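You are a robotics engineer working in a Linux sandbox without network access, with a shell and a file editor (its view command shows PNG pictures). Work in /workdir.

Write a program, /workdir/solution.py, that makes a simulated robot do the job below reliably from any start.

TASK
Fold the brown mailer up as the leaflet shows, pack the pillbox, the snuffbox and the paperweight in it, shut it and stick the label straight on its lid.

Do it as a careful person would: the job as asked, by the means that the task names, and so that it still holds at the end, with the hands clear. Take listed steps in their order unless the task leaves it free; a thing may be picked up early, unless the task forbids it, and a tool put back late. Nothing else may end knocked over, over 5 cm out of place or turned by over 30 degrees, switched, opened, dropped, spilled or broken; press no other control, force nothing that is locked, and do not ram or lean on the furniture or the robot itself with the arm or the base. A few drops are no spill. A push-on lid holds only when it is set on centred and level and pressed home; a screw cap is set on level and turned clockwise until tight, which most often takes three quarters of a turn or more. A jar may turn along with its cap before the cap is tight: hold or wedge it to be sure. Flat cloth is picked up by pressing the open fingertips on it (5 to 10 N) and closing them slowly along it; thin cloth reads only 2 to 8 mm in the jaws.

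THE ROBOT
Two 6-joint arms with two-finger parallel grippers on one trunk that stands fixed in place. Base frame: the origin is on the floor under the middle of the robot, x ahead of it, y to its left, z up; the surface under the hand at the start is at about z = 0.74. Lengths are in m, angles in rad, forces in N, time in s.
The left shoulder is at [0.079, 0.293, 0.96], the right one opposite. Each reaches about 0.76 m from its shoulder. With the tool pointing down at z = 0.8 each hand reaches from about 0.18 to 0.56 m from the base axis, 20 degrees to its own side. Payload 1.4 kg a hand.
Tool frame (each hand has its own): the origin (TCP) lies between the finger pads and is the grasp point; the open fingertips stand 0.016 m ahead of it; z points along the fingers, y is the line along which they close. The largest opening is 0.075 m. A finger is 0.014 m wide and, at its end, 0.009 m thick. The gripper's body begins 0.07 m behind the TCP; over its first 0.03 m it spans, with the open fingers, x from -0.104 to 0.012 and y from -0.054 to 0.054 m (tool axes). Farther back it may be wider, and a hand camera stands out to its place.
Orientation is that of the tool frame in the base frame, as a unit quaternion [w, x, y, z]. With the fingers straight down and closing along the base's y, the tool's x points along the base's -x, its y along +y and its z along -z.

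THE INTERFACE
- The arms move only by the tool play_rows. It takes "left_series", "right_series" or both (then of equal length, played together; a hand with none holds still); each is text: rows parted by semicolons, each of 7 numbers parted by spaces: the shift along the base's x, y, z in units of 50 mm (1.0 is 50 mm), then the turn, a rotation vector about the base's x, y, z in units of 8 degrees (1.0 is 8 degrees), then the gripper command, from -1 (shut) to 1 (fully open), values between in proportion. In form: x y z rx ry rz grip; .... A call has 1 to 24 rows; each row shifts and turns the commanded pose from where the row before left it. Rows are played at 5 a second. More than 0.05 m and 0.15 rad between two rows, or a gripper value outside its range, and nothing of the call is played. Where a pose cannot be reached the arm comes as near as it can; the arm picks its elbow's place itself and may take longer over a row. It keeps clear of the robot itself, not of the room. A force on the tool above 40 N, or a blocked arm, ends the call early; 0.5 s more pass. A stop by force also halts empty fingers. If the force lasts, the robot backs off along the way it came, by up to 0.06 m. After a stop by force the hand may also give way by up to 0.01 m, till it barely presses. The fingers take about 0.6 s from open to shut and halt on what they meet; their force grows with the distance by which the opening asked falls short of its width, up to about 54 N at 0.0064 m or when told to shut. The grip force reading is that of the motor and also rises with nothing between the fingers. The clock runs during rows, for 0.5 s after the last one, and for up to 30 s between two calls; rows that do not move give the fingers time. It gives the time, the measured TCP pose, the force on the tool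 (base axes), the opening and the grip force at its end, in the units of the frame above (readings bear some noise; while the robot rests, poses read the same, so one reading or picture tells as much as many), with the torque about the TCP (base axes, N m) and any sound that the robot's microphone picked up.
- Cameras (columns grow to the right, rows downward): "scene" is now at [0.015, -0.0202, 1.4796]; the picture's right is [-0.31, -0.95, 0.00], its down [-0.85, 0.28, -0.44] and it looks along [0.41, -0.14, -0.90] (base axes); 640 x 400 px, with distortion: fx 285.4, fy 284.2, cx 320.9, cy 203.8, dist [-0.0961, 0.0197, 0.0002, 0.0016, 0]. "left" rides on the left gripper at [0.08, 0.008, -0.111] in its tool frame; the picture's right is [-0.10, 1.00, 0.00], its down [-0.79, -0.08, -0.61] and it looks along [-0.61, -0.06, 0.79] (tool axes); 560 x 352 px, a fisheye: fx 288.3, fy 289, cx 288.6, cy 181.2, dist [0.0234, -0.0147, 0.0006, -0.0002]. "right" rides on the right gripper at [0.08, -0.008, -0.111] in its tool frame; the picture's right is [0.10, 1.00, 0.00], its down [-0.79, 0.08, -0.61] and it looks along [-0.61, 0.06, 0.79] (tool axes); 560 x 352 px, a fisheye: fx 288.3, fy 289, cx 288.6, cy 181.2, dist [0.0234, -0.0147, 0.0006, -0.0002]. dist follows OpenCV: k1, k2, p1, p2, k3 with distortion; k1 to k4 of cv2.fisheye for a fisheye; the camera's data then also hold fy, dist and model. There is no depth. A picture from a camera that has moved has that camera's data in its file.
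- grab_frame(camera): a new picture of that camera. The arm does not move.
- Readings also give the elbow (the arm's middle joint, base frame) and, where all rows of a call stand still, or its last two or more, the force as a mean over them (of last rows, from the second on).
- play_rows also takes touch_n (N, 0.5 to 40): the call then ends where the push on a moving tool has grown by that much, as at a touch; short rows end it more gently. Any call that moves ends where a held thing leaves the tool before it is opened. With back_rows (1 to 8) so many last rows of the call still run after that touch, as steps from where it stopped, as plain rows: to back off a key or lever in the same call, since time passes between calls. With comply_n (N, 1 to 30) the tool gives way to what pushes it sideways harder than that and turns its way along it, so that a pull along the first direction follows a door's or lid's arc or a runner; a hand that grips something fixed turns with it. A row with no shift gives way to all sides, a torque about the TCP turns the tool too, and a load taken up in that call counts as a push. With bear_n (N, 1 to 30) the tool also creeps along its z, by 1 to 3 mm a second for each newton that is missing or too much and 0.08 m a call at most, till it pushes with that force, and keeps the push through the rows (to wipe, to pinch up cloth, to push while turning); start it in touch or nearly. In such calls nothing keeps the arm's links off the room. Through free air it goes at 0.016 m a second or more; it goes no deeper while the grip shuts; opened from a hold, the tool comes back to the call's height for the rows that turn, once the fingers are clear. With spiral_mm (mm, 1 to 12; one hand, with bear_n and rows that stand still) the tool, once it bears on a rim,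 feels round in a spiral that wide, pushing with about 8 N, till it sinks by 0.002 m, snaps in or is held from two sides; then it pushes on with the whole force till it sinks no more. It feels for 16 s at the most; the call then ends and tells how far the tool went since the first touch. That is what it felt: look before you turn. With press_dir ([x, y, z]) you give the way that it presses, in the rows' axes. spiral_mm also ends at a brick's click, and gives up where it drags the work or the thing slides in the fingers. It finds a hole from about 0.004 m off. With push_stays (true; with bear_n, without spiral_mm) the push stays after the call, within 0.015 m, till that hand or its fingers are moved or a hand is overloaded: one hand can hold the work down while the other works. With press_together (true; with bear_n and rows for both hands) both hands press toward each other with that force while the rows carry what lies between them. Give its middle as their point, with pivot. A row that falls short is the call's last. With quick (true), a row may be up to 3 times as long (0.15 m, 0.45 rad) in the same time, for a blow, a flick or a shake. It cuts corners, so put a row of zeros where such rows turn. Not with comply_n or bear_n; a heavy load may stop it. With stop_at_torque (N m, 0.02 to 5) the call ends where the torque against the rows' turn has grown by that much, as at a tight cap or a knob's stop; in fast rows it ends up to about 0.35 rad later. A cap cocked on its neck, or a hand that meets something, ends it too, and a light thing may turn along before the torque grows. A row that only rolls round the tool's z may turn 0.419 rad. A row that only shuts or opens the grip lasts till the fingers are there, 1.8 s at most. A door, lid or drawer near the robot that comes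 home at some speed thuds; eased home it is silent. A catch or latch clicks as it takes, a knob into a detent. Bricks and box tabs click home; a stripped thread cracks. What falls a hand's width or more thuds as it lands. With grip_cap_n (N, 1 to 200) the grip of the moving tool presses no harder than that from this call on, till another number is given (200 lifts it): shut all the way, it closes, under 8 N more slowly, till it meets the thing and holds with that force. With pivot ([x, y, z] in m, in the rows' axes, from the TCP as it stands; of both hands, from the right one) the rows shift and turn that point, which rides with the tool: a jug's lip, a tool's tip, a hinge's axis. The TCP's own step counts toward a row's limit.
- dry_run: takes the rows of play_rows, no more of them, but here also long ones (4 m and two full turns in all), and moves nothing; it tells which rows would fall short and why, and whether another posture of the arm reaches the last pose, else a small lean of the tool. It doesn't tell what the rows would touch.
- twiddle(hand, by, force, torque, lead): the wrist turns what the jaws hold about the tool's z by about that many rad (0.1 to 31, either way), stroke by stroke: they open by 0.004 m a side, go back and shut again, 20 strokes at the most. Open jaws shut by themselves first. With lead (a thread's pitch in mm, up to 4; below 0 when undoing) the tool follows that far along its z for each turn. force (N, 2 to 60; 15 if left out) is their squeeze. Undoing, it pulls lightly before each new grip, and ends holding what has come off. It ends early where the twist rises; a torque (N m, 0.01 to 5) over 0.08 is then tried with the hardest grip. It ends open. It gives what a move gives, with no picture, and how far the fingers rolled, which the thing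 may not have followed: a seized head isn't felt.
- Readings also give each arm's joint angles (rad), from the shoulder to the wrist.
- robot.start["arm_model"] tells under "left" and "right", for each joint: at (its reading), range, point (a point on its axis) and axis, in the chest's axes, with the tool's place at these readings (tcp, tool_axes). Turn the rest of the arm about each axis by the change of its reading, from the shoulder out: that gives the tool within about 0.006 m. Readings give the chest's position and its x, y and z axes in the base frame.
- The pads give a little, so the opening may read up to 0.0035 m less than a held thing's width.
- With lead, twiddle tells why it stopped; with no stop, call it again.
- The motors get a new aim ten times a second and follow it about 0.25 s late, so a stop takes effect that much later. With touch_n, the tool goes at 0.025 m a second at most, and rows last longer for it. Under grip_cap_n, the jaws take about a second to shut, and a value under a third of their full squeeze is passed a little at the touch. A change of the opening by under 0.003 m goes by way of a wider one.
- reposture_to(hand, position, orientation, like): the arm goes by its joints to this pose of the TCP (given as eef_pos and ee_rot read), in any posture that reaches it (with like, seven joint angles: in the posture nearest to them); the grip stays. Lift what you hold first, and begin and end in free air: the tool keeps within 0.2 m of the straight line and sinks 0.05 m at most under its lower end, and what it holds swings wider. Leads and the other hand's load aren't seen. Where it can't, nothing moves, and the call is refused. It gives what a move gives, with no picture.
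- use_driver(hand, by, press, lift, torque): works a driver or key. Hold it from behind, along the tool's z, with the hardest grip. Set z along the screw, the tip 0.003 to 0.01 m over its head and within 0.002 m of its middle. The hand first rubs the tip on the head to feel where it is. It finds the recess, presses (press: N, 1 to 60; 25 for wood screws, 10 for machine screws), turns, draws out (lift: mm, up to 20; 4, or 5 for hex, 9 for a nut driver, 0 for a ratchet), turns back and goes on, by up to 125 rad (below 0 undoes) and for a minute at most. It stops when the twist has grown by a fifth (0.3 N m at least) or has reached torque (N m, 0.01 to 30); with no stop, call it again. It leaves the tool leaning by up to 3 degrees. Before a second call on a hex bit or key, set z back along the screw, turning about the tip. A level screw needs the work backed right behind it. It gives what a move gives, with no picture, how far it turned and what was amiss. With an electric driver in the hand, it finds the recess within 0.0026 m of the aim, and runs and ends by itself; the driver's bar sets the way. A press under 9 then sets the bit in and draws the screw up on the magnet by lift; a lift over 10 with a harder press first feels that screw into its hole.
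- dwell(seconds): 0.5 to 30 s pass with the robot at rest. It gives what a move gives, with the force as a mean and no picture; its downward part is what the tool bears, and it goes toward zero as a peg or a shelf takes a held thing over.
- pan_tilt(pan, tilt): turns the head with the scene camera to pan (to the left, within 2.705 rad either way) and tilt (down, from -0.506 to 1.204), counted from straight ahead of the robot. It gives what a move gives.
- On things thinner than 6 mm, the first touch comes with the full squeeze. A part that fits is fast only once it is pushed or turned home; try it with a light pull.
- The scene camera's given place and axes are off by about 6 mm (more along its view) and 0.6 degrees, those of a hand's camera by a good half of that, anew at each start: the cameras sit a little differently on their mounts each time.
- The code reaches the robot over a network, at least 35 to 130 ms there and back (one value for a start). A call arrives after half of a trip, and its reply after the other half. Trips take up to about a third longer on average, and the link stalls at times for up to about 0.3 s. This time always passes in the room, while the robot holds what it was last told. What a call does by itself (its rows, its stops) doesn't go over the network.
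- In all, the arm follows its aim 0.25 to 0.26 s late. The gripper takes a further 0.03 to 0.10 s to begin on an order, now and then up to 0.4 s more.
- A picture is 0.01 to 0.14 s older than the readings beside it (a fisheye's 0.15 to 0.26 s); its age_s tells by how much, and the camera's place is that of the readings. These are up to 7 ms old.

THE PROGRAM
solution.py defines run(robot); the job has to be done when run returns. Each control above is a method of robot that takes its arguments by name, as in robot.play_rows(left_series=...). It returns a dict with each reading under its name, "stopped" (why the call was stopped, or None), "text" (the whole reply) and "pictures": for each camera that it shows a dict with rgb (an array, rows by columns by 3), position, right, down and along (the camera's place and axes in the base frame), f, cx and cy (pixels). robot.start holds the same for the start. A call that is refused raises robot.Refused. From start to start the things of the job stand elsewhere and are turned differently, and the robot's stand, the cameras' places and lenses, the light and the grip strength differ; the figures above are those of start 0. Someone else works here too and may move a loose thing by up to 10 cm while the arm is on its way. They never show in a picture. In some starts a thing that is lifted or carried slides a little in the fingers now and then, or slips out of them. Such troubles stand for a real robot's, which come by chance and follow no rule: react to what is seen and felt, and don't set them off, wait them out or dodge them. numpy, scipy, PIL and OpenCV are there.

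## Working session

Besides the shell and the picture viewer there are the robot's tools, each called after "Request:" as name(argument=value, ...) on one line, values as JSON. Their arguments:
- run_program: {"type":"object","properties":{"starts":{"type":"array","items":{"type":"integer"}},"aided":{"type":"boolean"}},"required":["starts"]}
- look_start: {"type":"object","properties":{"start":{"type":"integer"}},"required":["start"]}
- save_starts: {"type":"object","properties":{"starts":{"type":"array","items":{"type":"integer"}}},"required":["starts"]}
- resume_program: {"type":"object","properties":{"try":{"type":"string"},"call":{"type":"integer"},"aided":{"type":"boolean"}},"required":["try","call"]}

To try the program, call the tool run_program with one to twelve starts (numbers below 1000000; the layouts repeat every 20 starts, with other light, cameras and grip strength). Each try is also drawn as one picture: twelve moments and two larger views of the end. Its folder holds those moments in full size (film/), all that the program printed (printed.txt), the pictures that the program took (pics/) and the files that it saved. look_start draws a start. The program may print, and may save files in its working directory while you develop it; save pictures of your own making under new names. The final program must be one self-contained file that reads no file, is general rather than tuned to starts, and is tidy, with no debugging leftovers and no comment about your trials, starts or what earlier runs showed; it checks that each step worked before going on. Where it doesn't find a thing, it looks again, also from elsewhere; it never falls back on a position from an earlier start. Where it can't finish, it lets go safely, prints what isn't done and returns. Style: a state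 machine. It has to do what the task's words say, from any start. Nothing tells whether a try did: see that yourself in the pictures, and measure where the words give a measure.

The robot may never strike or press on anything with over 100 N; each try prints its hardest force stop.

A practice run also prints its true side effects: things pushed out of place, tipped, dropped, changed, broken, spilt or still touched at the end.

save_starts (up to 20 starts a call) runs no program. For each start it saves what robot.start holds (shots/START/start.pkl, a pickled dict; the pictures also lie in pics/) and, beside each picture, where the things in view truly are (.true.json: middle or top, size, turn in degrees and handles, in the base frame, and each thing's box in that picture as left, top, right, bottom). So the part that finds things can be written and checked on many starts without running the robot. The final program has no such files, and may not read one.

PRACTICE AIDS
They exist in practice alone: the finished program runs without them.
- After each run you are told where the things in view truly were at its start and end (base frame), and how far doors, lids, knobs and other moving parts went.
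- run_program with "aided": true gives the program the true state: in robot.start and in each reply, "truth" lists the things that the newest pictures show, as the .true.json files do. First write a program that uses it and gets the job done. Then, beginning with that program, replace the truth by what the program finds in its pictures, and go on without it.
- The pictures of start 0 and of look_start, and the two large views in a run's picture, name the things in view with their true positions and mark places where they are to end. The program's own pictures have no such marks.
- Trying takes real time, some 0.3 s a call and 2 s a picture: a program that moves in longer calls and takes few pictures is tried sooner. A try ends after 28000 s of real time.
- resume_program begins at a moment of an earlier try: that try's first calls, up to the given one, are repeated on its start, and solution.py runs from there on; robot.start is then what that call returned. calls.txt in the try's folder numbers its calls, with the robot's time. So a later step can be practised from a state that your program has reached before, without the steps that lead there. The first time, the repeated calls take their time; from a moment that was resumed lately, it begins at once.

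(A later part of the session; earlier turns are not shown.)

```bash
cd /workdir; cat src/c0_model.py src/c_blank.py src/d_calib.py src/e_moves.py
```

```text
# -------------------------------------------------------------- the mailer

# The mailer's frame lies under the middle of its floor: u towards the lid, v to the left, z up.
CARD = 2.8
WALL_U, LID_U, TUCK_U = 51.5, 106.1, 206.1
EAR_V, WING_V, OUTER_V, TOP_V, INNER_V, TIP_V = 94.9, 87.0, 98.4, 153.3, 160.1, 213.9

Panel = namedtuple('Panel', 'parent hinge axis outline')


def make_panels():
    """Each panel as it lies in the flat blank (mm); a positive angle folds it up."""
    def mirrored(half):
        return half + [(u, -v) for u, v in half[::-1]]

    panels = {
        'floor': (None, (0, 0), EX, mirrored([(WALL_U, OUTER_V), (-WALL_U, OUTER_V)])),
        'front': ('floor', (-WALL_U, 0), EY, mirrored([(-WALL_U, EAR_V), (-106.7, EAR_V)])),
        'back': ('floor', (WALL_U, 0), -EY, mirrored([(LID_U, EAR_V), (WALL_U, EAR_V)])),
        'lid': ('back', (LID_U, 0), -EY, mirrored([(TUCK_U, WING_V), (LID_U, WING_V)])),
        'tuck': ('lid', (TUCK_U, 0), -EY, mirrored([(256.2, 61), (250, 77), (235, 82.9), (TUCK_U, 82.9)]))}
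    ear = [(104.5, EAR_V), (103.6, 118.7), (88.6, 142.9), (55, 142.9), (55, EAR_V)]
    sided = {
        'front ear': ('front', EAR_V, [(-u, v) for u, v in ear[::-1]]),
        'back ear': ('back', EAR_V, ear),
        'wing': ('lid', WING_V, [(200, WING_V), (184.5, 133.6), (152.3, 133.6), (132.4, 121.2), (116, 105), (108.5, WING_V)]),
        'outer': ('floor', OUTER_V, [(52.9, OUTER_V), (52.9, TOP_V), (-52.9, TOP_V), (-52.9, OUTER_V)]),
        'top': ('outer', TOP_V, [(49, TOP_V), (49, INNER_V), (-49, INNER_V), (-49, TOP_V)]),
        'inner': ('top', INNER_V, [(48.9, INNER_V), (46.3, TIP_V), (-46.3, TIP_V), (-48.9, INNER_V)])}
    for hand, side in SIDE.items():
        for name, (parent, hinge, outline) in sided.items():
            parent = f'{hand} {parent}' if parent in sided else parent
            panels[f'{hand} {name}'] = (parent, (0, side * hinge), side * EX, [(u, side * v) for u, v in outline[::side]])
    return {name: Panel(parent, np.r_[hinge, CARD / 2] * MM, axis, np.c_[outline, [CARD / 2] * len(outline)] * MM)
            for name, (parent, hinge, axis, outline) in panels.items()}


PANELS = make_panels()


def panel_poses(box, angles):
    """For each panel, the placement that takes it from the flat blank to where it is."""
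    poses = {None: box}
    for name, panel in PANELS.items():
        R = about(panel.axis, angles.get(name, 0.0))
        poses[name] = poses[panel.parent] * Pose(panel.hinge - R @ panel.hinge, R)
    del poses[None]
    return poses


# ---------------------------------------------------------- the flat blank


BLANK_EDGES = [[(256.2, 0), (256.2, 61)], [(235, 82.9), (211, 82.9)],
               [(198.9, 91), (184.5, 133.6), (152.3, 133.6), (132.4, 121.2)],
               [(104.5, 99), (103.6, 118.7), (88.6, 142.9), (58, 142.9)],
               [(48.9, 158), (46.3, 213.9), (13, 213.9)], [(-13, 213.9), (-46.3, 213.9), (-48.9, 158)],
               [(-58, 142.9), (-88.6, 142.9), (-103.6, 118.7), (-104.5, 99)], [(-106.7, 93), (-106.7, 13)]]
BLANK_HALF = [(256, 68), (242, 83), (207, 85), (199, 88), (184, 134), (152, 134), (108, 96), (104, 119), (89, 143),
              (53, 143), (49, 154), (46, 214), (-46, 214), (-49, 154), (-53, 143), (-89, 143), (-104, 119), (-107, 95)]
BLANK_SHAPE = np.array(BLANK_HALF + [(u, -v) for u, v in BLANK_HALF[::-1]]) * MM


def blank_outline():
    """Points along the blank's cut edges, with their outward directions."""
    points, outward = [], []
    for chain in BLANK_EDGES:
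        chain = np.array(chain, float)
        for a, b in zip(chain, chain[1:]):
            count, along = int(np.linalg.norm(b - a) / 4), unit(b - a)
            for t in (np.arange(count) + 0.5) / count:
                u, v = a + t * (b - a)
                points += [(u, v, 0), (u, -v, 0)]
                outward += [(along[1], -along[0], 0), (along[1], along[0], 0)]
    return np.array(points) * MM, np.array(outward)


def search_blank(view, around, reach, yaws):
    """The level pose near `around` at which the blank's shape fits the picture best, and how well."""
    cell, half = 0.003, 0.29
    size = int(2 * half / cell)
    ticks = np.arange(-reach - half, reach + half, cell)
    grid = np.stack([*np.meshgrid(around.p[0] + ticks, around.p[1] + ticks), np.full((len(ticks),) * 2, TABLE_Z)], -1)
    evidence = view.sample(view.card * 1.0 - view.table, view.project(grid))
    best = (-np.inf, None)
    for yaw in yaws:
        shape = np.zeros((size, size), np.uint8)
        corners = (BLANK_SHAPE @ about(EZ, yaw)[:2, :2].T + half) / cell
        cv2.fillPoly(shape, [np.round(corners * 8).astype(np.int32)], 1, shift=3)
        rim = cv2.dilate(shape, np.ones((17, 17), np.uint8))
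        scores = cv2.matchTemplate(evidence, 2.0 * shape.astype(np.float32) - rim, cv2.TM_CCORR) / rim.sum()
        _, score, _, (column, row) = cv2.minMaxLoc(scores)
        if score > best[0]:
            best = score, Pose.level(around.p[0] - reach + column * cell, around.p[1] - reach + row * cell, yaw)
    return best[1], best[0]


def card_edges(view, pixels, normals, reach):
    """Along each normal, the offset at which card gives way to table, and whether it does."""
    offsets = np.arange(-reach - 4, reach + 4.1, 0.5)
    spots = pixels[:, None] + offsets[:, None] * normals[:, None]
    warmth, red = view.sample(view.warmth, spots, np.nan), view.sample(view.red, spots, np.nan)
    fits = (red[:, :-12] > 0.025) & (red[:, :-12] < 0.17) & (red[:, 12:] < -0.05)
    strength = np.where(fits, warmth[:, 4:-8] - warmth[:, 8:-4] - 0.3 * np.abs(offsets[6:-6]), -np.inf)
    first = np.nan_to_num(strength, nan=-np.inf).argmax(axis=1)
    window = np.take_along_axis(warmth, first[:, None] + np.arange(13), axis=1)
    share = (window - window[:, -1:]) / np.maximum(window[:, :1] - window[:, -1:], 1)
    found = offsets[first] + 0.5 * (share.sum(axis=1) - 0.5)
    return found, fits.any(axis=1) & np.isfinite(found)


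def camera_from_blank(view, blank, camera, reaches=(12, 8, 5, 3, 3), spread=(0.02, 0.06)):
    """The camera's pose by the flat blank's outline, with the weight matrix of that measure."""
    points, outward = blank_outline()
    points, outward = blank.apply(points), outward @ blank.R.T
    facing = ((camera.p - points) * outward).sum(axis=1) > 0
    points[:, 2] += np.where(facing, 0.5 * MM, 2.1 * MM)
    step, spread = np.zeros(6), np.repeat(spread, 3)
    for reach in reaches:
        pose = camera.nudged(step)
        pixels, normals = view.normals(points, np.cross(outward, EZ), pose)
        normals *= np.sign(((view.project(points + MM * outward, pose) - pixels) * normals).sum(axis=1))[:, None]
        offsets, seen = card_edges(view, pixels, normals, reach)
        if seen.sum() < 70:
            return None, None
        found = (pixels + offsets[:, None] * normals)[seen]

        def residuals(s):
            misses = ((view.project(points[seen], camera.nudged(s)) - found) * normals[seen]).sum(axis=1)
            return np.r_[misses, s / spread * 0.5]

        fit = least_squares(residuals, step, loss='cauchy', f_scale=reach / 6, x_scale=spread)
        step = fit.x
    if np.median(np.abs(fit.fun[:-6])) > 0.4:
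        return None, None
    doubt = np.linalg.inv(fit.jac.T @ fit.jac / 0.25) + np.diag([0.0005] * 3 + [0.001] * 3) ** 2
    return camera.nudged(step), np.linalg.cholesky(np.linalg.inv(doubt)).T


# ------------------------------------------------------------- calibration

PARK = {'left': Pose((0.24, 0.40, 0.97), DOWN), 'right': Pose((0.24, -0.40, 0.97), DOWN)}
CALIBRATION_VIEWS = [(0, 0, 0, 0.30), (45, 25, -90, 0.27), (90, 0, 0, 0.29), (70, 30, 180, 0.25),
                     (0, 30, -90, 0.25), (-60, 30, -120, 0.26), (-70, 10, -90, 0.28), (20, 15, 150, 0.27)]


def looking_at(hand, target, yaw, lean, towards, distance):
    """The tip pose that has the target in its camera's view; angles are given for the right hand."""
    R = attitude(-SIDE[hand] * yaw, lean, -SIDE[hand] * towards)
    return Pose(target - R @ (np.array([-0.42, 0, 0.907]) * distance + (0.08, 0, -0.127)), R)


def calibrate_hand(rig, hand, blank):
    arm, views = rig.arms[hand], []
    target = blank.apply((0.05, 0.04 * SIDE[hand], 0))
    target[0] = max(target[0], 0.35)
    for spec in CALIBRATION_VIEWS:
        pose = looking_at(hand, target, *spec)
        pose.p[0] = max(pose.p[0], 0.28)
        rig.play({hand: rig.swing(hand, pose, OPENING)})
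        rig.grip(hand, OPENING)
        view = rig.look(hand)
        views.append(view)
        seen, _ = search_blank(view, blank, 0.045, blank.yaw + np.arange(-8, 9, 2))
        camera, weight = camera_from_blank(view, blank, blank * seen.inverse() * view.pose)
        if camera is not None:
            print(hand,spec,view.pose.step_to(camera)*1000)
            arm.sightings.append((view.joints, camera, weight))
            arm.calibrate()
    arm.mount = fit_mount(views, arm.given_mount)
    print(arm.given_mount.step_to(arm.mount)*1000, arm.calibrate(), arm.errors*1000)


# ------------------------------------------------------------ basic moves

class Side:
    """The mailer's frame as one hand sees it, in mm: u towards the lid, w out to that hand's side, z up.

    An attitude is (yaw, lean along u, lean along w), in degrees; yaw 90 has the hand's camera outwards.
    A fourth angle, if given, pitches the hand so placed towards the lid.
    """

    def __init__(self, box, hand):
        self.box, self.hand, self.sign = box, hand, SIDE[hand]

    def pose(self, point, att):
        yaw, ahead, out, pitch = (*att, 0)[:4]
        axes = attitude(-self.sign * yaw, np.hypot(ahead, out), np.degrees(np.arctan2(self.sign * out, ahead)))
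        return self.box * Pose(np.multiply(point, (MM, self.sign * MM, MM)), about(EY, pitch) @ axes)

    def vector(self, parts):
        return self.box.R @ np.multiply(parts, (1, self.sign, 1))

    def wrench(self, push, lever=(0, 0, 0)):
        """Force and torque at the tip point for a push that acts `lever` away from it."""
        return np.r_[self.vector(push), np.cross(self.vector(lever) * MM, self.vector(push))]

    def leg(self, point, att, push=(0, 0, 0), gap=None):
        return Leg(self.pose(point, att), None if gap is None else gap * MM, self.wrench(push))

    def reach(self, att, direction):
        """How far the shut, rounded fingertips stand out from the tip point in this direction."""
        x, y, z = self.pose((0, 0, 0), att).R.T @ self.vector(direction)
        return 2 * abs(x) + 4.5 * abs(y) + 3 * (1 - z)

    def local(self, point):
        return self.box.local(point) * (1, self.sign, 1) / MM


def tilted(yaw, lean):
    """The attitude of a hand that leans towards its camera, so that its two fingertips stay level."""
    return yaw, -lean * cosd(yaw), lean * sind(yaw)


def hold_down(rig, side, point, att, force=24.0, gap=0, height=70):
    """Press on the card with the fingertips."""
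    point = np.array(point, float)
    rows = rig.swing(side.hand, side.pose(point + height * EZ, att), gap * MM)
    rows += rig.line(side.hand, [side.leg(point + 12 * EZ, att)], after=rows[-1])
    rows += rig.line(side.hand, [side.leg(point, att), side.leg(point, att, -force * EZ)], 0.04, after=rows[-1])
    return rig.play({side.hand: rows})


def let_up(rig, hand, shift):
    """Rows that take the push off and draw the hand back."""
    return rig.line(hand, [Leg(None, push=NO_PUSH), rig.aimed(hand).shifted(shift)], 0.12)


def stroke(rig, hand, legs, speed=0.06, spin=35.0):
    """Move one hand through legs while the other, if it holds the card down, takes up its sideways push."""
    rows = {hand: rig.line(hand, legs, speed, spin)}
    holder = rig.row[OTHER[hand]]
    if holder.push[2] < -5:
        lever = rig.aimed(hand).p - rig.aimed(OTHER[hand]).p
        rows[OTHER[hand]] = [holder._replace(push=np.r_[-0.25 * row.push[:2], holder.push[2:5], -0.4 * np.cross(lever, row.push[:3])[2]])
                             for row in rows[hand]]
    return rig.play(rows)


def slide(rig, box, goal, u, w):
    """Clamp the flat card by two opposite edges between the hands and slide it to the goal."""
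    att, step, legs = (8, 0, 8), box.step_to(goal), {}
    count = 1 + int(abs(step[5]) / 0.15)
    for hand in HANDS:
        way = [Side(box.nudged(step * k / count), hand) for k in range(count + 1)]
        first, last = way[0], way[-1]
        clamps = [side.leg((u, w + 5, -1), att, (0, -5, -1.5)) for side in way]
        rubs = [np.r_[1.5 * unit(b.pose.p - a.pose.p + 1e-9), 0, 0, 0] for a, b in zip(clamps, clamps[1:])]
        legs[hand] = [first.leg((u, w + 15, 10), att), first.leg((u, w + 13, -1), att, -1.5 * EZ), clamps[0]]
        legs[hand] += [clamp._replace(push=clamp.push + rub) for clamp, rub in zip(clamps, rubs[:1] + rubs)]
        legs[hand] += [clamps[-1], last.leg((u, w + 8, 0), att), last.leg((u, w + 18, 4), att), last.leg((u, w + 20, 60), att)]
    rig.play({hand: rig.swing(hand, Side(box, hand).pose((u, w + 15, 70), att), 0) for hand in HANDS})
    return rig.play(rig.together(legs, 0.05))


def shove(rig, box, goal):
    """Push the card away from the robot by the foot of its raised back wall."""
    att, first, last = (90, -38, 10), Side(box, 'right'), Side(goal, 'right')
    foot = np.array([WALL_U - first.reach(att, EX), 0, 14])
    rows = rig.swing('right', first.pose(foot + (-50, 20, 70), att), 0)
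    rows += rig.line('right', [first.pose(foot - 12 * EX, att)], after=rows[-1])
    rows += rig.line('right', [first.pose(foot, att), last.pose(foot, att)], 0.04, after=rows[-1])
    rows += rig.line('right', [last.pose(foot + (-50, 20, 70), att)], after=rows[-1])
    return rig.play({'right': rows})
```

```bash
cd /workdir; cat src/f_walls.py src/g_sides.py dev/e2.py dev/harness.py
```

```text
# ------------------------------------------------- front and back walls

class Flap:
    """A flap in a Side's terms. Unfolded, it runs from the point `hinge` in the direction `out`; it folds towards `up`."""

    def __init__(self, hinge, out, radius, up=EZ, along=EY):
        self.hinge, self.out, self.radius = np.array(hinge, float), np.array(out, float), radius
        self.up, self.along = up, along

    def radial(self, angle):
        return self.out * cosd(angle) + self.up * sind(angle)

    def point(self, angle, radius=None, behind=0.0):
        """A point on the flap, by default on its edge, or a little behind its outer face."""
        return self.hinge + (radius or self.radius) * self.radial(angle) - behind * self.radial(angle + 90)

    def push(self, angle, bend, bite=0.0):
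        """A force from its parts round the hinge and towards it."""
        return bend * self.radial(angle + 90) - bite * self.radial(angle)


def ear_flap(wall, angle):
    """The ear of the front or back wall, with that wall at this angle."""
    way = 1 if wall == 'back' else -1
    wall = Flap((way * WALL_U, EAR_V, CARD / 2), way * EX, 55)
    return Flap(wall.hinge, EY, 48, wall.radial(angle + 90), wall.radial(angle))


def lift_edge(rig, side, flap, att, bite, bend, top, rest=0.0, roll=15, slant=0.0):
    """Push on a flap's cut edge with the side of a fingertip, carry the edge up by friction, and let it back."""
    att = np.array(att, float)
    foot = flap.point(rest) * (1, 1, 0) + side.reach(att, -flap.out) * flap.out + (side.reach(att, -EZ) - 1) * EZ
    stroke(rig, side.hand, [side.leg(foot + 8 * flap.out + 10 * EZ, att), side.leg(foot + 5 * flap.out, att, -1.5 * EZ),
                            side.leg(foot - 2 * flap.out, att, -3 * flap.out - 1.5 * EZ),
                            side.leg(foot, att, slant * EY - 0.85 * bite * flap.out - 1.5 * EZ)], 0.04)
    offset = side.local(rig.tip(side.hand).p) - flap.point(rest)
    print('  start', offset)
    angles = np.r_[rest + np.array([0, 4, 8, 13]), np.linspace(rest + 20, top, int((top - rest) / 10))]
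    legs = []
    for angle in angles:
        share = min((angle - rest) / 16, 1)
        push = flap.push(angle, bend * share, bite) + slant * cosd(angle) * EY
        legs.append(side.leg(flap.point(angle) + offset, att + np.r_[0, flap.out[:2]] * roll * share, push))
    stroke(rig, side.hand, legs)
    print('  top', side.local(rig.tip(side.hand).p), globals()['angles'](rig))
    back = np.linspace(top, 0.45 * top, 4)
    legs = [side.leg(flap.point(angle) + offset + k * 4 * flap.out, att) for k, angle in enumerate(back)]
    stroke(rig, side.hand, legs + [side.leg(flap.point(back[-1]) + offset + 28 * flap.out, att)], 0.1)


def press_over(rig, side, flap, way, rest, top, hold):
    """Hook a fingertip behind a raised flap, press the flap over to `top`, hold it there and let it back.

    The way gives, at some angles of the flap, the tip's (radius, distance behind the flap) and the hand's attitude.
    """
    def leg(angle, push=True, clear=0.0, wide=0.0):
        radius, behind, w, moment, bite, *att = (np.interp(angle, list(way), part) for part in zip(*way.values()))
        force = moment / (radius * MM) * np.clip((angle - rest) / 35, 0, 1)
        return side.leg(flap.point(angle, radius + wide, behind) + w * flap.along - clear * unit(flap.radial(angle + 90) * (1, 1, 0)), att, flap.push(angle, force, bite * force + 0.7) * push)

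    def drawn(pose):
        return pose * Pose((0, 0, -0.06))

    first = leg(rest, False, 14, 6).pose
    rows = rig.swing(side.hand, drawn(first), 0)
    rig.play({side.hand: rows + rig.line(side.hand, [first], after=rows[-1])})
    stroke(rig, side.hand, [leg(angle) for angle in np.linspace(rest, top, 2 + int((top - rest) / 10))])
    print('  top', side.local(rig.tip(side.hand).p), side.local(rig.aimed(side.hand).p), angles(rig))
    rig.robot.dwell(seconds=hold)
    legs = [leg(angle, False) for angle in np.linspace(top - 10, 100, 4)] + [leg(88, False, 3), leg(78, False, 8)]
    stroke(rig, side.hand, legs + [drawn(legs[-1].pose)], 0.1)


BACK_WAY = {10: (150, 17, 86, 0.33, 0.3, -70, 0, 30, 0),
            36: (137, 37, 84, 0.33, 0.3, -70, 0, 30, 0),
            60: (122, 30, 82, 0.33, 0.3, -70, 0, 30, 0),
            90: (105, 15, 76, 0.33, 0.6, -70, 6, 30, 0),
            108: (78, 9, 70, 0.33, 0.9, -70, 16, 32, 0),
            122: (56, 7, 66, 0.34, 0.9, -70, 16, 28, 0),
            135: (54, 6, 66, 0.38, 0.5, -70, 10, 20, 0),
            155: (54, 5, 66, 0.62, 0.3, -70, 0, 12, 0)}
FRONT_WAY = {44: (47, 15, -78, 0.33, 0.3, 70, 0, 41, -9),
             70: (41, 10, -78, 0.33, 0.3, 70, 0, 41, -12),
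             90: (39, 7, -78, 0.33, 0.3, 70, 0, 41, -15),
             132: (41, 6, -78, 0.38, 0.3, 70, 0, 41, -9),
             155: (42, 5, -78, 0.6, 0.2, 70, 0, 41, -6)}


def pinch_up_front(rig, box, back):
    """Tip the blank back by its lid, pinch the raised front wall and bend it up against the table."""
    tipper, pincher = Side(box, 'left'), Side(box, 'right')
    lid, att = Flap((WALL_U, 35, 1.4), EX, 118), (80, -38, 20)
    tips = [tipper.leg(lid.point(back - a, behind=-1.4 - tipper.reach(att, EX)), att) for a in (-10, 0, 8, 16, 23.5)]
    lean, gap, wall = 42, 50, Flap((-WALL_U, 65, 1.4), -EX, 16)
    jaws, across = (90, 0, 15, -lean), np.array([cosd(lean), 0, sind(lean)]) * gap / 2
    under = wall.point(90 - lean)
    before = under + (-52, 0, 8)
    rows = rig.swing('right', pincher.pose(before + across + (10, 20, 70), jaws), gap * MM)
    rig.play({'right': rows + rig.line('right', [pincher.leg(before + across, jaws)], after=rows[-1])})
    aside = tips[0].pose.shifted(tipper.vector((-15, 130, 20)) * MM)
    rows = rig.swing('left', aside, 0)
    rig.play({'left': rows + rig.line('left', tips[:1], 0.12, after=rows[-1])})
    rig.move('left', tips[1:], 0.04); st(rig,box,'tipped')
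    rig.move('right', [pincher.leg(under + across, jaws)], 0.04); st(rig,box,'under')

    def leg(angle, bend=1.0):
        return Leg(pincher.pose(wall.point(angle), jaws[:3] + (angle - 90,)), None,
                   pincher.wrench(-3.5 * bend * EZ, wall.hinge + 103 * EX - wall.point(angle)))

    rig.move('left', tips[-2:-1], 0.04)
    rig.move('right', [pincher.leg(under + across / 2, jaws, gap=gap / 2), leg(90 - lean)._replace(gap=0)], 0.02); st(rig,box,'pinched')
    rig.move('left', tips[-3::-1] + [aside], 0.12); rig.play({'left': rig.swing('left', PARK['left'])})
    rig.move('right', [leg(a) for a in (52, 60, 70, 80, 92)], 0.04, 25); st(rig,box,'up')
    rig.robot.dwell(seconds=3)
    rig.move('right', [leg(80, 0.5), leg(65, 0), leg(55, 0)], 0.04, 25); st(rig,box,'back')
    rig.grip('right', 0.02)
    rig.move('right', [pincher.pose(wall.point(55, 75) + 10 * EZ, jaws[:3] + (-35,))], 0.08); st(rig,box,'off')


# ------------------------------------------------------ ears and side walls

EAR_WAY = {'front': {-20: (42, 9, 8, 0.07, 0.5, -75, -20, 15, 0),
                     20: (41, 9, 9, 0.07, 0.7, -75, -20, 17, 0),
                     45: (39, 9, 10, 0.07, 0.6, -75, -18, 20, 0),
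                     90: (37, 6, 12, 0.08, 0.3, -75, -5, 22, 0),
                     125: (35, 8, 14, 0.08, 0.2, -80, 4, 26, 0),
                     160: (35, 9, 14, 0.09, 0.2, -80, 6, 27, 0)},
           'back': {-20: (42, 22, 13, 0.06, 0.5, -40, -28, 37, 0),
                    0: (40, 18, 13, 0.06, 0.5, -40, -28, 35, 0),
                    45: (37, 8, 13, 0.06, 0.4, -42, -35, 34, 0),
                    90: (35, 7, 14, 0.07, 0.2, -55, -38, 25, 0),
                    125: (35, 8, 15, 0.08, 0.2, -68, -36, 10, 0),
                    150: (35, 8, 15, 0.08, 0.2, -70, -36, 5, 0)}}


def fold_ears(rig, box, hand, state):
    """Sweep one side's two ears far into the box, so that they spring back to square."""
    side = Side(box, hand)
    hold_down(rig, Side(box, OTHER[hand]), (-3, 180, 3), tilted(108, 10), 18, 50)
    for wall in ('back', 'front'):
        scene(box,(hand+' back ear',hand+' front ear'),**state)
        press_over(rig, side, ear_flap(wall, state[wall]), EAR_WAY[wall], state.get(f'{hand} {wall} ear', 0), 142, 5); st(rig,box,'ear')
        state[f'{hand} {wall} ear']=90; scene(box,**state)
        rig.move(hand, [side.pose((-40, 190, 130), (-30, -10, 25))], 0.15)
    rig.play({OTHER[hand]: let_up(rig, OTHER[hand], 0.09 * EZ)})


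def strip_point(outer, bend, reach, behind=0.0):
    """A point by a side wall's inner panel, `reach` from its hinge, with the wall folded by these angles."""
    strip = Flap((0, OUTER_V, CARD / 2), EY, TOP_V - OUTER_V)
    hinge = strip.point(outer) + (INNER_V - TOP_V) * strip.radial(outer + min(0.8 * bend, 92))
    return hinge + reach * strip.radial(outer + bend) - behind * strip.radial(outer + bend + 90)


def roll_leg(side, outer, bend, back, lean, clear, inward, down):
    """The inner fingertip on the inner panel's back, the other one `clear` of the upright wall, or shut."""
    axes = side.box.R @ about(EX, -side.sign * lean) @ attitude(0, back, 180)
    point = strip_point(outer, bend, ROLL_REACH, 4.8) + ROLL_U * EX
    gap = 0 if clear is None else max(0, (OUTER_V + CARD / 2 + clear - point[1]) / cosd(lean) - 3.3)
    shift = axes[:, 1] * side.sign * (gap / 2 + 3.3) + 3 * axes[:, 2]
    return Leg(Pose(side.pose(point, (0, 0, 0)).p + shift * MM, axes), gap * MM, side.wrench((0, -inward, -down)))


ROLL_U, ROLL_REACH = 3, 28
ROLL = [(22, 32, 26, 30, None, 0, 0), (45, 34, 28, 32, None, 0.5, 0), (65, 38, 30, 34, None, 1.5, 0), (82, 42, 31, 36, 12, 2.0, 0.6),
        (92, 52, 32, 36, 22, 2.5, 2), (92, 76, 32, 30, 7, 2.5, 5), (92, 95, 33, 22, 0, 3, 6), (92, 120, 34, 12, -1, 4, 5.5),
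        (92, 150, 34, 4, -1, 4.5, 3.5), (92, 168, 34, 1, -1, 4.5, 2), (92, 180, 34, 0, -3, 4, 1.5)]
RAISE = [(7, 0.5, 3.5, 8), (12, 1, 4, 9), (18, 2, 4, 11), (25, 3, 3.5, 13), (33, 4, 2.8, 16), (42, 5, 2, 19), (52, 6, 1.2, 22),
         (64, 7, 0.6, 24), (76, 8, 0.4, 26), (88, 9, 0.4, 26), (100, 10, 0.4, 26)]


def raise_side(rig, side):
    """Carry a side wall's creased edge up on a fingertip till the wall nearly stands, and let it spring back."""
    att, flap = (0, -20, 8), Flap((ROLL_U, OUTER_V, CARD / 2), EY, TIP_V + 2 - OUTER_V)
    foot = flap.point(0) + (side.reach(att, -EY) - 3) * EY + 1.5 * EZ
    rig.play({side.hand: rig.swing(side.hand, side.pose(foot + (0, 22, 55), att), 0)})
    stroke(rig, side.hand, [side.leg(foot + 12 * EY, att), side.leg(foot, att, -3.5 * EY)], 0.06)
    offset = side.local(rig.tip(side.hand).p) - flap.point(RAISE[0][0]); print('  start',offset)
    legs = [side.leg(flap.point(angle, flap.radius - short) + offset * (1, 1, 1 - angle / 130), (0, -20 - max(0, angle - 46) / 5, lean),
                     flap.push(angle, 1.6 * min(1, (angle - 5) / 14), bite)) for angle, short, bite, lean in RAISE]
    stroke(rig, side.hand, legs[:6]); st(rig,side.box,'mid')
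    stroke(rig, side.hand, legs[6:]); st(rig,side.box,'top')
    rig.robot.dwell(seconds=2)
    stroke(rig, side.hand, [leg._replace(push=NO_PUSH) for leg in legs[-2:-7:-1]] + [legs[-6].pose.shifted(side.vector((0, 8, -5)) * MM)], 0.1); st(rig,side.box,'rest')


def roll_side(rig, box, hand, state):
    side = Side(box, hand)
    stepwise(box)
    for k in ROLL:
        scene(box,(hand+' outer',hand+' top',hand+' inner'),**state,**{hand+' outer':k[0],hand+' top':min(.8*k[1],92),hand+' inner':k[1]-min(.8*k[1],92)})
        stroke(rig,hand,[roll_leg(side,*k)])
    stepwise(box,False)


def nudge_walls(rig, side):
    """Push the front wall and pull the back wall upright, where the stiffness of their creases keeps them."""
    att = (0, -20, 15)
    front = np.array([-WALL_U - CARD / 2 - side.reach(att, EX), 60, 46])
    rows = rig.swing(side.hand, side.pose(front + (-25, 10, 45), att), 0)
    rows += rig.line(side.hand, [side.leg(front - 20 * EX, att)], after=rows[-1])
    rig.play({side.hand: rows})
    stroke(rig, side.hand, [side.leg(front + 2 * EX, att, 3 * EX)], 0.03); st(rig,side.box,'front')
    stroke(rig, side.hand, [side.leg(front - 10 * EX, att)], 0.02)
    att = (0, -10, 15)
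    legs = [side.pose(front + (-25, 10, 45), (0, -20, 15)), side.pose((0, 60, 235), att), side.pose((110, 55, 230), att), side.pose((110, 55, 182), att)]
    rig.move(side.hand, legs, 0.15); st(rig,side.box,'behind')
    stroke(rig, side.hand, [side.leg((30, 55, 184), att, -0.7 * EX)], 0.05); st(rig,side.box,'back')
    stroke(rig, side.hand, [side.leg((50, 55, 184), att), side.leg((75, 55, 184), att)], 0.025)
    rig.move(side.hand, [side.pose((80, 60, 232), att), side.pose((10, 150, 225), (0, -20, 20)), side.pose((3, 215, 110), (0, -25, 28))], 0.15); st(rig,side.box,'nudged')
def run(robot):
    rig,kw=restore(robot,'/workdir/runs/060_start16/p8.pkl'); box=goal=kw['box']
    state={'back':80,'front':80,'right back ear':88,'left back ear':88,'right front ear':92,'left front ear':92}; scene(box,('front','tuck'),**state,right_outer=42,right_top=22)
    hand='right'; side=Side(box,hand)
    rig.move(hand,[side.pose((0,200,130),(0,-20,20))],0.15)
    nudge_walls(rig,side)
    checkpoint(rig,'p8',box=box)
    state.update(back=90,front=88)
    roll_side(rig,box,'right',state)
    def note(t): print(t,side.local(rig.tip(hand).p).round(),round(rig.opening(hand)*1000,1),rig.reply['right_grip_force'],' '.join(x for x in angles(rig).split() if x[0] in 'RBF'))
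    checkpoint(rig,'p9',box=box)
    leg=roll_leg(side,92,180,34,0,-3,3,0)._replace(gap=0)
    rig.move(hand,[leg],grip_cap_n=10); note('cap')
    for f in (14,):
        rig.move(hand,[leg._replace(push=side.wrench((0.4*f,-3,-f)))]); note(f)
    rig.move(hand,[leg],grip_cap_n=200); note('hard')
    rig.move(hand,[leg._replace(gap=0.022,push=NO_PUSH)]); note('open')


# ---- DEV HARNESS
import pickle, os, time, traceback
np.set_printoptions(linewidth=200, suppress=True, precision=1)
class Spy:
    def __init__(s, robot, n=0): s.r=robot; s.start=robot.start; s.Refused=robot.Refused; s.n=n; s.truth={}
    def __getattr__(s, name):
        def call(**k):
            s.n+=1
            r=getattr(s.r,name)(**k)
            if r.get('truth') and name!='dry_run': s.truth={t['name'].replace('brown mailer ',''):t for t in r['truth']}
            if name=='play_rows':
                ex=[l for l in r['text'].split('\n') if not l.startswith(('left_','right_','clock','chest','head','left joints','right joints','stops so far'))]
                if ex or r['stopped']: print('   [call %d]'%s.n,r['stopped'],ex)
            return r
        return call
def checkpoint(rig, name, **kw):
    robot=rig.robot; rig.robot=None
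    rig.reply={k:v for k,v in rig.reply.items() if k!='pictures'}
    pickle.dump(dict(rig=rig.__dict__|{'row':{h:tuple(r) for h,r in rig.row.items()},'arms':{h:a.__dict__|{'sightings':[]} for h,a in rig.arms.items()}},n=robot.n,kw=kw),open(name+'.pkl','wb'))
    rig.robot=robot; print('CHECKPOINT',name,'call',robot.n)
def restore(robot, path):
    d=pickle.load(open(path,'rb')); rig=Rig.__new__(Rig); rig.__dict__.update(d['rig'])
    for h in HANDS:
        a=Arm.__new__(Arm); a.__dict__.update(rig.arms[h]); rig.arms[h]=a
    if hasattr(rig,'aim'):
        rig.row={h:(rig.aim[h],rig.gap[h],NO_PUSH) for h in HANDS}; rig.command=rig.__dict__.pop('aim'); rig.heading={h:np.zeros(6) for h in HANDS}
    rig.row={h:Row(r[0],r[1],np.r_[r[2],0,0,0][:6]) for h,r in rig.row.items()}
    rig.robot=Spy(robot,d['n']); return rig,d['kw']
def _mkpose(p,R): return Pose(p,R)
import sys, types
_m=types.ModuleType('devmod'); _m._mkpose=_mkpose; _mkpose.__module__='devmod'; sys.modules['devmod']=_m
Pose.__reduce__=lambda s:(_mkpose,(s.p,s.R))
SHORT={'right':'R','left':'L','outer':'o','inner':'i','wall':'','top':'t','front':'F','back':'B','ear':'e','lid':'lid','wing':'w','tuck':'tuck','flap':''}
def angles(rig):
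    T=rig.robot.truth
    s=' '.join('%s=%d'%(''.join(SHORT.get(w,w) for w in n.split()),t['now']) for n,t in sorted(T.items()) if 'now' in t and abs(t['now'])>=1)
    m=T.get('brown mailer')
    return s+(' | box %s %d t%d'%((np.array(m['centre'])*1000).astype(int),m['yaw']+90,m['tilt']) if m else '')
def truebox(rig):
    m=rig.robot.truth['brown mailer']; return Pose.level(m['centre'][0],m['centre'][1],m['yaw']+90)
def report(rig,box,tag,hands=HANDS):
    print(tag,*['%s %s F%s'%(h[0],box.local(rig.tip(h).p)*1000,np.array(rig.reply[h+'_wrist_force'])@box.R) for h in hands],'|',angles(rig))
def BP(box,u,v,z,yaw=0,lean=0,towards=0):
    return box*Pose(np.array([u,v,z])*MM,attitude(yaw,lean,towards))
def rep(rig,box,tag,hands=HANDS,look=False):
    if look: rig.look('scene')
    print(tag,*['%s %s d%s F%s'%(h[0],box.local(rig.tip(h).p)*1000,(rig.aimed(h).p-rig.tip(h).p)@box.R*1000,np.array(rig.reply[h+'_wrist_force'])@box.R) for h in hands],'|',angles(rig))
LOG=[]
def klog(rig):
    for h in HANDS:
        q=rig.joints(h); tip,pts,ax=rig.arms[h].chain(q); tcp=(tip*TIP.inverse()).p
        tau=np.cross(ax,tcp-pts)@np.array(rig.reply[h+'_wrist_force'])+ax@np.array(rig.reply[h+'_torque'])
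        LOG.append((h,rig.command[h]-q,tau,rig.heading[h].copy(),q))
    pickle.dump(LOG,open('klog.pkl','wb'))
def FP(box,u,v,z,yaw,lean,towards,y):
    "pose that puts the point (0,y,0) of the tip frame at u,v,z"
    return BP(box,u,v,z,yaw,lean,towards)*Pose((0,-y*MM,0))
def lag(rig,h):
    a=rig.arms[h]; s=a.read_pose(rig.joints(h)).step_to(a.read_pose(rig.command[h])); return 'lag %d mm %d deg'%(np.linalg.norm(s[:3])*1000,np.degrees(np.linalg.norm(s[3:])))
def st(rig,box,tag):
    print(tag,*['%s %s'%(h[0],Side(box,h).local(rig.tip(h).p).round()) for h in HANDS],'|',angles(rig))
def park(rig):
    rig.play({h:rig.swing(h,PARK[h]) for h in HANDS}); rig.look('scene')
def scene(box,touch=(),**a):
    if 'SCENE' in globals():
        a={k.replace('_',' '):v for k,v in a.items()}; TOUCH[0]=touch
        SCENE[0]=Scene(box,a)
def side_look(rig,box,hand='right'):
    if 'SCENE' in globals(): return
    S=Side(box,hand); rig.play({hand:rig.swing(hand,S.pose((10,250,150),(-90,0,0)))}); rig.look(hand); st(rig,box,'side'); rig.play({hand:rig.swing(hand,PARK[hand])})
def stepwise(box,on=True):
    "make stroke() play leg by leg, printing"
    G=globals(); G.setdefault('_stroke',G['stroke'])
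    def s(rig,hand,legs,*a,**k):
        for leg in legs:
            ok=_stroke(rig,hand,[leg],*a,**k); S=Side(box,hand)
            print('   aim',S.local(rig.aimed(hand).p).round(),'is',S.local(rig.tip(hand).p).round(),angles(rig))
        return ok
    G['stroke']=s if on else _stroke
```

```bash
cd /workdir; cat dev/fake.py dev/opt.py dev/geo.py dev/dry.py dev/off.py dev/e0.py
```

```text
exec(open('/workdir/dev/geo.py').read())
class Fake:
    "offline robot: follows commands exactly"
    Refused=Exception
    def __init__(s): s.start=S0; s.rig=None; s.verbose=False
    def play_rows(s,**k):
        if s.verbose:
            for a,b in k.items(): print(a); print(np.array([[float(x) for x in r.split()] for r in b.split(';')])*[50,50,50,8,8,8,1])
        r=dict(s.rig.reply); r['stopped']=None; r['text']=''
        for h in HANDS:
            q=s.rig.row[h].joints; T=s.rig.arms[h].read_pose(q)*TIP.inverse(); x,y,z,w=Rotation.from_matrix(T.R).as_quat()
            r[h+'_eef_pos']=T.p; r[h+'_ee_rot']=[w,x,y,z]; r[h+'_joint angles']=np.insert(q,2,0); r[h+'_finger_gap']=s.rig.row[h].gap
        return r
    def dwell(s,**k): return s.rig.reply
def fake(path):
    f=Fake(); rig,kw=restore(f,path); f.rig=rig; return rig,kw,f
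def blockm(hand,q,gap):
    pose=ARMS[hand].read_pose(q); L=links(hand,q)
    return min(min((block_d(T.apply(p.pts)).min()*1000-20,n) for n,T,p in hand_pieces(pose,gap)),((block_d(L[7:,:3])-L[7:,3]).min()*1000-20,'link'))
SCENE=[None]; TOUCH=[()]
def watch(rig,every=2):
    "print worst margins of each play"
    orig=rig.play
    def play(rows,**k):
        n=max(len(r) for r in rows.values()); R={h:(rows[h]+[rows[h][-1]]*n)[:n] if h in rows else [rig.row[h]]*n for h in HANDS}
        W={}
        def note(k,v,i):
            if k not in W or v[0]<W[k][0]: W[k]=(v[0],'%s@%d/%d'%(v[1],i,n))
        for i in sorted(set(list(range(0,n,every))+[n-1])):
            C={}
            for h in HANDS:
                r=R[h][i]; tip,P,A=rig.arms[h].chain(r.joints); d=np.c_[np.cross(A,tip.p-P),A]@r.push/JOINT_STIFFNESS; C[h]=r.joints+d/max(1,np.abs(d).max()/MOST_LEAD)
            for h in rows:
                r=R[h][i]; lim=rig.arms[h].limits; m=np.minimum(C[h]-lim[:,0],lim[:,1]-C[h])
                note(h[0]+'.lim',(np.degrees(m.min()),'j%d'%(m.argmin()+1)),i); note(h[0]+'.block',blockm(h,C[h],r.gap),i)
                o=OTHER[h]; sc=SCENE[0](i/max(n-1,1)) if callable(SCENE[0]) else SCENE[0] or Scene(Pose.level(2,0,0),{})
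                c,_=clear(h,rig.arms[h].true_pose(r.joints),r.gap,sc,TOUCH[0],r.joints)
                note(h[0]+'.table',c['table'],i)
                if SCENE[0]: note(h[0]+'.card',c['card'],i)
            c,_=clear('left',ARMS['left'].read_pose(C['left']),R['left'][i].gap,Scene(Pose.level(2,0,0),{}),(),C['left'],('right',ARMS['right'].read_pose(C['right']),R['right'][i].gap,C['right']))
            note('other',c['other'],i)
            l,r=R['left'][i],R['right'][i]; c,_=clear('left',rig.arms['left'].true_pose(l.joints),l.gap,Scene(Pose.level(2,0,0),{}),(),l.joints,('right',rig.arms['right'].true_pose(r.joints),r.gap,r.joints)); note('real',(c['other'][0]+15,c['other'][1]),i)
        import inspect; print('%-16s'%'<'.join(f.function[:9] for f in inspect.stack()[1:3]),fmt({k:v for k,v in W.items() if v[0]<(12 if 'lim' in k or 'card' in k else 25)}))
        return orig(rows,**k)
    rig.play=play
Spy.__getattr__=lambda s,name:getattr(s.r,name)
EMPTY=Scene(Pose.level(2,0,0),{})
def cmdq(h,leg,q=None):
    q=ARMS[h].solve(leg.pose,ARMS[h].home if q is None else q,true=False)[0]; tip,P,A=ARMS[h].chain(q)
    return q,q+np.c_[np.cross(A,tip.p-P),A]@(NO_PUSH if leg.push is None else leg.push)/JOINT_STIFFNESS
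def pair(l,r):
    "real and commanded clearance of two legs (left, right)"
    (ql,cl),(qr,cr)=cmdq('left',l),cmdq('right',r); gl,gr=l.gap or 0,r.gap or 0
    f=lambda a,b:clear('left',ARMS['left'].read_pose(a),gl,EMPTY,(),a,('right',ARMS['right'].read_pose(b),gr,b))[0]['other'][0]+15
    return f(ql,qr),f(cl,cr)
def solo(h,leg,sc,touch=()):
    q,c=cmdq(h,leg); o,_=clear(h,leg.pose,leg.gap or 0,sc,touch,q); o['block']=blockm(h,c,leg.gap or 0); return o
exec(open('/workdir/dev/fake.py').read())
NEED=dict(reach=8,card=7,table=10,block=8,lag=0,real=16,cmd=10)
def margins(states):
    "states: list of (scene, {hand:(leg,touch)}) -> worst margins beyond NEED"
    W={}
    def note(k,v,i,tag=''):
        m=v-NEED[k.split('.')[-1]]
        if k not in W or m<W[k][0]: W[k]=(m,v,'%s@%d'%(tag,i))
    cache={}
    for i,(sc,hs) in enumerate(states):
        Q={}
        for h,(leg,touch) in hs.items():
            if id(leg) not in cache: cache[id(leg)]=cmdq(h,leg)
            q,c=Q[h]=cache[id(leg)]; g=leg.gap or 0
            o,_=clear(h,leg.pose,g,sc,touch,q); o['block']=blockm(h,c,g)
            lim=ARMS[h].limits; m=np.minimum(c-lim[:,0],lim[:,1]-c); o['reach']=min(o['reach'],(np.degrees(m.min()),'c%d'%(m.argmin()+1)))
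            for k,v in o.items(): note(h[0]+'.'+k,v[0],i,v[1])
            note(h[0]+'.lag',(12.6-np.degrees(np.abs(c-q).max()))*4,i)
        if len(hs)==2:
            gl,gr=hs['left'][0].gap or 0,hs['right'][0].gap or 0
            f=lambda a,b:clear('left',ARMS['left'].read_pose(a),gl,EMPTY,(),a,('right',ARMS['right'].read_pose(b),gr,b))[0]['other']
            for k,n in ((0,'real'),(1,'cmd')):
                o=f(Q['left'][k],Q['right'][k]); note(n,o[0]+15,i,o[1])
    return W
def show(W,below=15): return ' '.join('%s %d(%s)'%(k,v[1],v[2]) for k,v in sorted(W.items(),key=lambda kv:kv[1][0]) if v[0]<below)
def optimise(make,x0,sig,lo=None,hi=None,n=150,cost=lambda x:0,seed=0):
    rng=np.random.default_rng(seed); x0=np.array(x0,float); sig=np.array(sig,float)
    def score(x):
        W=margins(make(x)); m=np.array([v[0] for v in W.values()]); return -4*np.log(np.exp(-np.clip(m,-200,40)/4).sum())-cost(x),W
    best,(bs,bW)=x0,score(x0); s=1.0
    for k in range(n):
        x=best+s*sig*rng.standard_normal(len(sig))*(rng.random(len(sig))<0.6)
        if lo is not None: x=np.clip(x,lo,hi)
        v,W=score(x)
        if v>bs: best,bs,bW=x,v,W; s=min(s*1.3,1.5)
        else: s=max(s*0.96,0.25)
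    print('best %.1f'%bs,best.round(),show(bW)); return best
# offline geometry: hands, arms, box, clearances, drawing
exec(open('/workdir/dev/off.py').read())
from scipy.spatial import ConvexHull
S0=start(16); ARMS={h:Arm(h,S0) for h in HANDS}
def boxpts(x,y,z): return np.array([(a,b,c) for a in x for b in y for c in z],float)
def cyl(cx,r,z0,z1): return np.array([(cx+r*np.cos(a),r*np.sin(a),z) for a in np.arange(8)*np.pi/4 for z in (z0,z1)])
class Piece:
    def __init__(s,pts,step=9):
        s.v=np.array(pts)*MM; h=ConvexHull(s.v); s.eq=np.unique(h.equations.round(6),axis=0); s.tri=h.simplices; s.n=h.equations[:,:3]
        P=[]
        for t in s.tri:
            for a,b in ((0,1),(1,2),(2,0)):
                A,B=s.v[t[a]],s.v[t[b]]; k=int(np.linalg.norm(B-A)/(step*MM))+1
                P+=list(A+(B-A)*np.linspace(0,1,k+1)[:,None])
        P=np.array(P); _,i=np.unique((P/(step*MM*0.8)).round(),axis=0,return_index=True); s.pts=np.vstack([P[i],s.v])
    def sdf(s,P): return (P@s.eq[:,:3].T+s.eq[:,3]).max(axis=1)
_f1=np.vstack([boxpts((-6,6),(0,7),(0,)),boxpts((-22,7),(0,8),(-21,))]); _f2=np.vstack([boxpts((-22,7),(0,8),(-21,)),boxpts((-72,11),(0,28),(-80,-86))])
FING={s:[Piece(f*(1,s,1),6 if f is _f1 else 9) for f in (_f1,_f2)] for s in (1,-1)}
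BODY={'body':Piece(boxpts((-104,12),(-54,54),(-86,-116)),12),'motor':Piece(cyl(-44,33,-116,-170),14),'cam':Piece(boxpts((62,98),(-22,22),(-108,-146)),12),'stalk':Piece(boxpts((-15,65),(-8,8),(-130,-146)),14)}
def hand_pieces(pose,gap):
    out=[(n,pose,p) for n,p in BODY.items()]
    for s in (1,-1):
        for k,p in enumerate(FING[s]): out.append((('tip','finger')[k],pose*Pose((0,s*gap/2,0)),p))
    return out
def links(hand,q):
    _,P,A=ARMS[hand].chain(q); out=[]
    for a,b,r in ((1,2,.042),(2,3,.038),(3,4,.038),(4,5,.035)):
        for t in np.linspace(0,1,7 if a<3 else 3): out.append(np.r_[P[a]+(P[b]-P[a])*t,r])
    d=A[4]*np.sign(A[4]@(P[4]-P[5]))
    out+=[np.r_[P[4]+d*t,0.036] for t in (0.025,0.05)]
    return np.array(out)
def _grid(o):
    c=(o[:,:2]*1000).astype(np.float32); lo,hi=c.min(0),c.max(0)
    G=[(u,v) for u in np.arange(lo[0]+3,hi[0],7) for v in np.arange(lo[1]+3,hi[1],7) if cv2.pointPolygonTest(c,(float(u),float(v)),False)>0]
    for a,b in zip(c,np.roll(c,1,0)): G+=list(a+(b-a)*np.linspace(0,1,int(np.linalg.norm(b-a)/4)+1,endpoint=False)[:,None])
    return np.c_[G,[1.4]*len(G)]*MM
GRID={n:_grid(p.outline) for n,p in PANELS.items()}
class Scene:
    def __init__(s,box,angles):
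        s.box,s.angles=box,angles; s.poses=panel_poses(box,angles)
        s.pts=np.vstack([s.poses[n].apply(g) for n,g in GRID.items()]); s.own=np.concatenate([[n]*len(g) for n,g in GRID.items()])
        s.up=s.pts[:,2]>TABLE_Z+0.004
def block_d(P): return np.maximum(P[:,0]-0.15,P[:,2]-0.84)
def clear(hand,pose,gap,scene,touch=(),q=None,other=None):
    "dict of clearances in mm; touch = panels the tips may touch"
    out={}
    q,miss=ARMS[hand].solve(pose,ARMS[hand].home if q is None else q,true=False)
    lim=ARMS[hand].limits; out['reach']=(-miss*1000-5 if miss>1e-3 else np.degrees(np.minimum(q-lim[:,0],lim[:,1]-q).min()),'j%d'%(np.minimum(q-lim[:,0],lim[:,1]-q).argmin()+1))
    pcs=hand_pieces(pose,gap); L=links(hand,q)
    P,own=scene.pts[scene.up],scene.own[scene.up]; free=~np.isin(own,list(touch)); best=(99,'')
    for n,T,p in pcs:
        sel=free if n=='tip' else slice(None)
        if len(P[sel]):
            d=p.sdf(T.local(P[sel]))*1000-1.4
            if n=='finger': d=d+np.where(free,0,4)
            i=d.argmin(); best=min(best,(d[i],n+'/'+own[sel][i]))
    if len(P):
        d=(np.linalg.norm(P[::3,None]-L[:,:3],axis=2)-L[:,3]).min()*1000; best=min(best,(d,'link'))
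    out['card']=best
    out['table']=min(((T.apply(p.v)[:,2].min()-TABLE_Z)*1000,n) for n,T,p in pcs if n not in('tip','finger'))
    out['block']=min(min((block_d(T.apply(p.pts)).min()*1000-12,n) for n,T,p in pcs),((block_d(L[7:,:3])-L[7:,3]).min()*1000-12,'link'))
    if other is not None:
        oh,opose,ogap,oq=other; opcs=hand_pieces(opose,ogap); OL=links(oh,oq); OP=np.vstack([T.apply(p.pts) for n,T,p in opcs]); MP=np.vstack([T.apply(p.pts) for n,T,p in pcs])
        b=min((p.sdf(T.local(OP)).min()*1000,n) for n,T,p in pcs)
        b=min(b,((np.linalg.norm(L[:,None,:3]-OL[:,:3],axis=2)-L[:,None,3]-OL[:,3]).min()*1000,'links'))
        b=min(b,((np.linalg.norm(OP[::2,None]-L[:,:3],axis=2)-L[:,3]).min()*1000,'link'),((np.linalg.norm(MP[::2,None]-OL[:,:3],axis=2)-OL[:,3]).min()*1000,'olink'))
        out['other']=(b[0]-15,b[1])
    return out,q
def fmt(c): return ' '.join('%s %d(%s)'%(k,v[0],v[1]) for k,v in c.items())
def draw(scene,hands,az,el,size=420,scale=850,centre=None):
    d=np.array([cosd(el)*cosd(az),cosd(el)*sind(az),-sind(el)]); r=np.array([sind(az),-cosd(az),0]); dn=np.cross(d,r)
    c=scene.box.apply((0.02,0,0.08)) if centre is None else centre
    im=np.full((size,size,3),235,np.uint8); zb=np.full((size,size),1e9)
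    def tri(V,col):
        X=np.c_[(V-c)@r*scale+size/2,(V-c)@dn*scale+size/2]; Z=(V-c)@d
        m=np.zeros((size,size),np.uint8); cv2.fillPoly(m,[np.round(X).astype(np.int32)],1); yy,xx=np.nonzero(m)
        if not len(xx): return
        k=np.linalg.lstsq(np.c_[X,np.ones(len(X))],Z,rcond=None)[0]; z=np.clip(k[0]*xx+k[1]*yy+k[2],Z.min(),Z.max()); ok=z<zb[yy,xx]
        zb[yy[ok],xx[ok]]=z[ok]; im[yy[ok],xx[ok]]=col
    tri(np.array([(0.17,-.5,.739),(0.7,-.5,.739),(0.7,.5,.739),(0.17,.5,.739)]),(150,190,180))
    for i,(n,p) in enumerate(PANELS.items()):
        T=scene.poses[n]; tri(T.apply(p.outline),np.array([225,180,110])*(0.6+0.3*abs(T.R[:,2]@unit((0.3,0.5,0.8)))+0.04*(i%3)))
    for h,pose,gap,q in hands:
        col=np.array((90,90,220) if h=='left' else (220,80,80))
        for n,T,p in hand_pieces(pose,gap):
            for t,nn in zip(p.tri,p.n):
                if (T.R@nn)@d<0: tri(T.apply(p.v[t]),col*(0.45+0.55*abs((T.R@nn)@unit((0.3,0.5,0.8)))))
        P=ARMS[h].chain(q)[1]; X=np.c_[(P-c)@r*scale+size/2,(P-c)@dn*scale+size/2]; cv2.polylines(im,[X.astype(np.int32)],False,col.tolist(),2)
    return im
def sheet(frames,name='/workdir/v/geo.png',views=((0,30),(90,3),(0,89))):
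    cv2.imwrite(name,np.vstack([np.hstack([draw(s,h,*v,size=330,scale=680) for s,h in frames]) for v in views])[...,::-1])
# run a probe offline, printing margins: python3 dev/dry.py dev/e2.py
import sys
exec(open('/workdir/dev/fake.py').read())
_restore=restore
def restore(robot,path):
    f=Fake(); rig,kw=_restore(f,path); f.rig=rig; watch(rig); rig.look=lambda c:None; globals()['truebox']=lambda r:kw['box']; return rig,kw
def checkpoint(*a,**k): pass
exec(open(sys.argv[1]).read()); run(None)
# offline: load src + harness, and a start
import glob,pickle,sys
exec(''.join(open(p).read() for p in sorted(glob.glob('/workdir/src/*.py'))+['/workdir/dev/harness.py']))
def start(n): return pickle.load(open('/workdir/shots/%d/start.pkl'%n,'rb'))
import json
def things(n):
    d=json.load(open('/workdir/shots/%d/pics/000_scene.true.json'%n))
    if not isinstance(d,list): d=[v for v in d.values() if isinstance(v,list) and v and isinstance(v[0],dict)][0]
    return {t['name']:t for t in d}
def run(robot):
    rig=Rig(Spy(robot))
    rig.play({h:rig.swing(h,PARK[h]) for h in HANDS})
    v=rig.look('scene')
    blank=truebox(rig)
    for h in HANDS:
        calibrate_hand(rig,h,blank)
        rig.play({h:rig.swing(h,PARK[h])})
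    v=rig.look('scene')
    cam,_=camera_from_blank(v,blank,v.pose,(8,5,3,3),(0.006,0.01))
    rig.scene_error=v.pose.inverse()*cam
    checkpoint(rig,'cal',box=blank)
    print(os.listdir('/workdir'))
```

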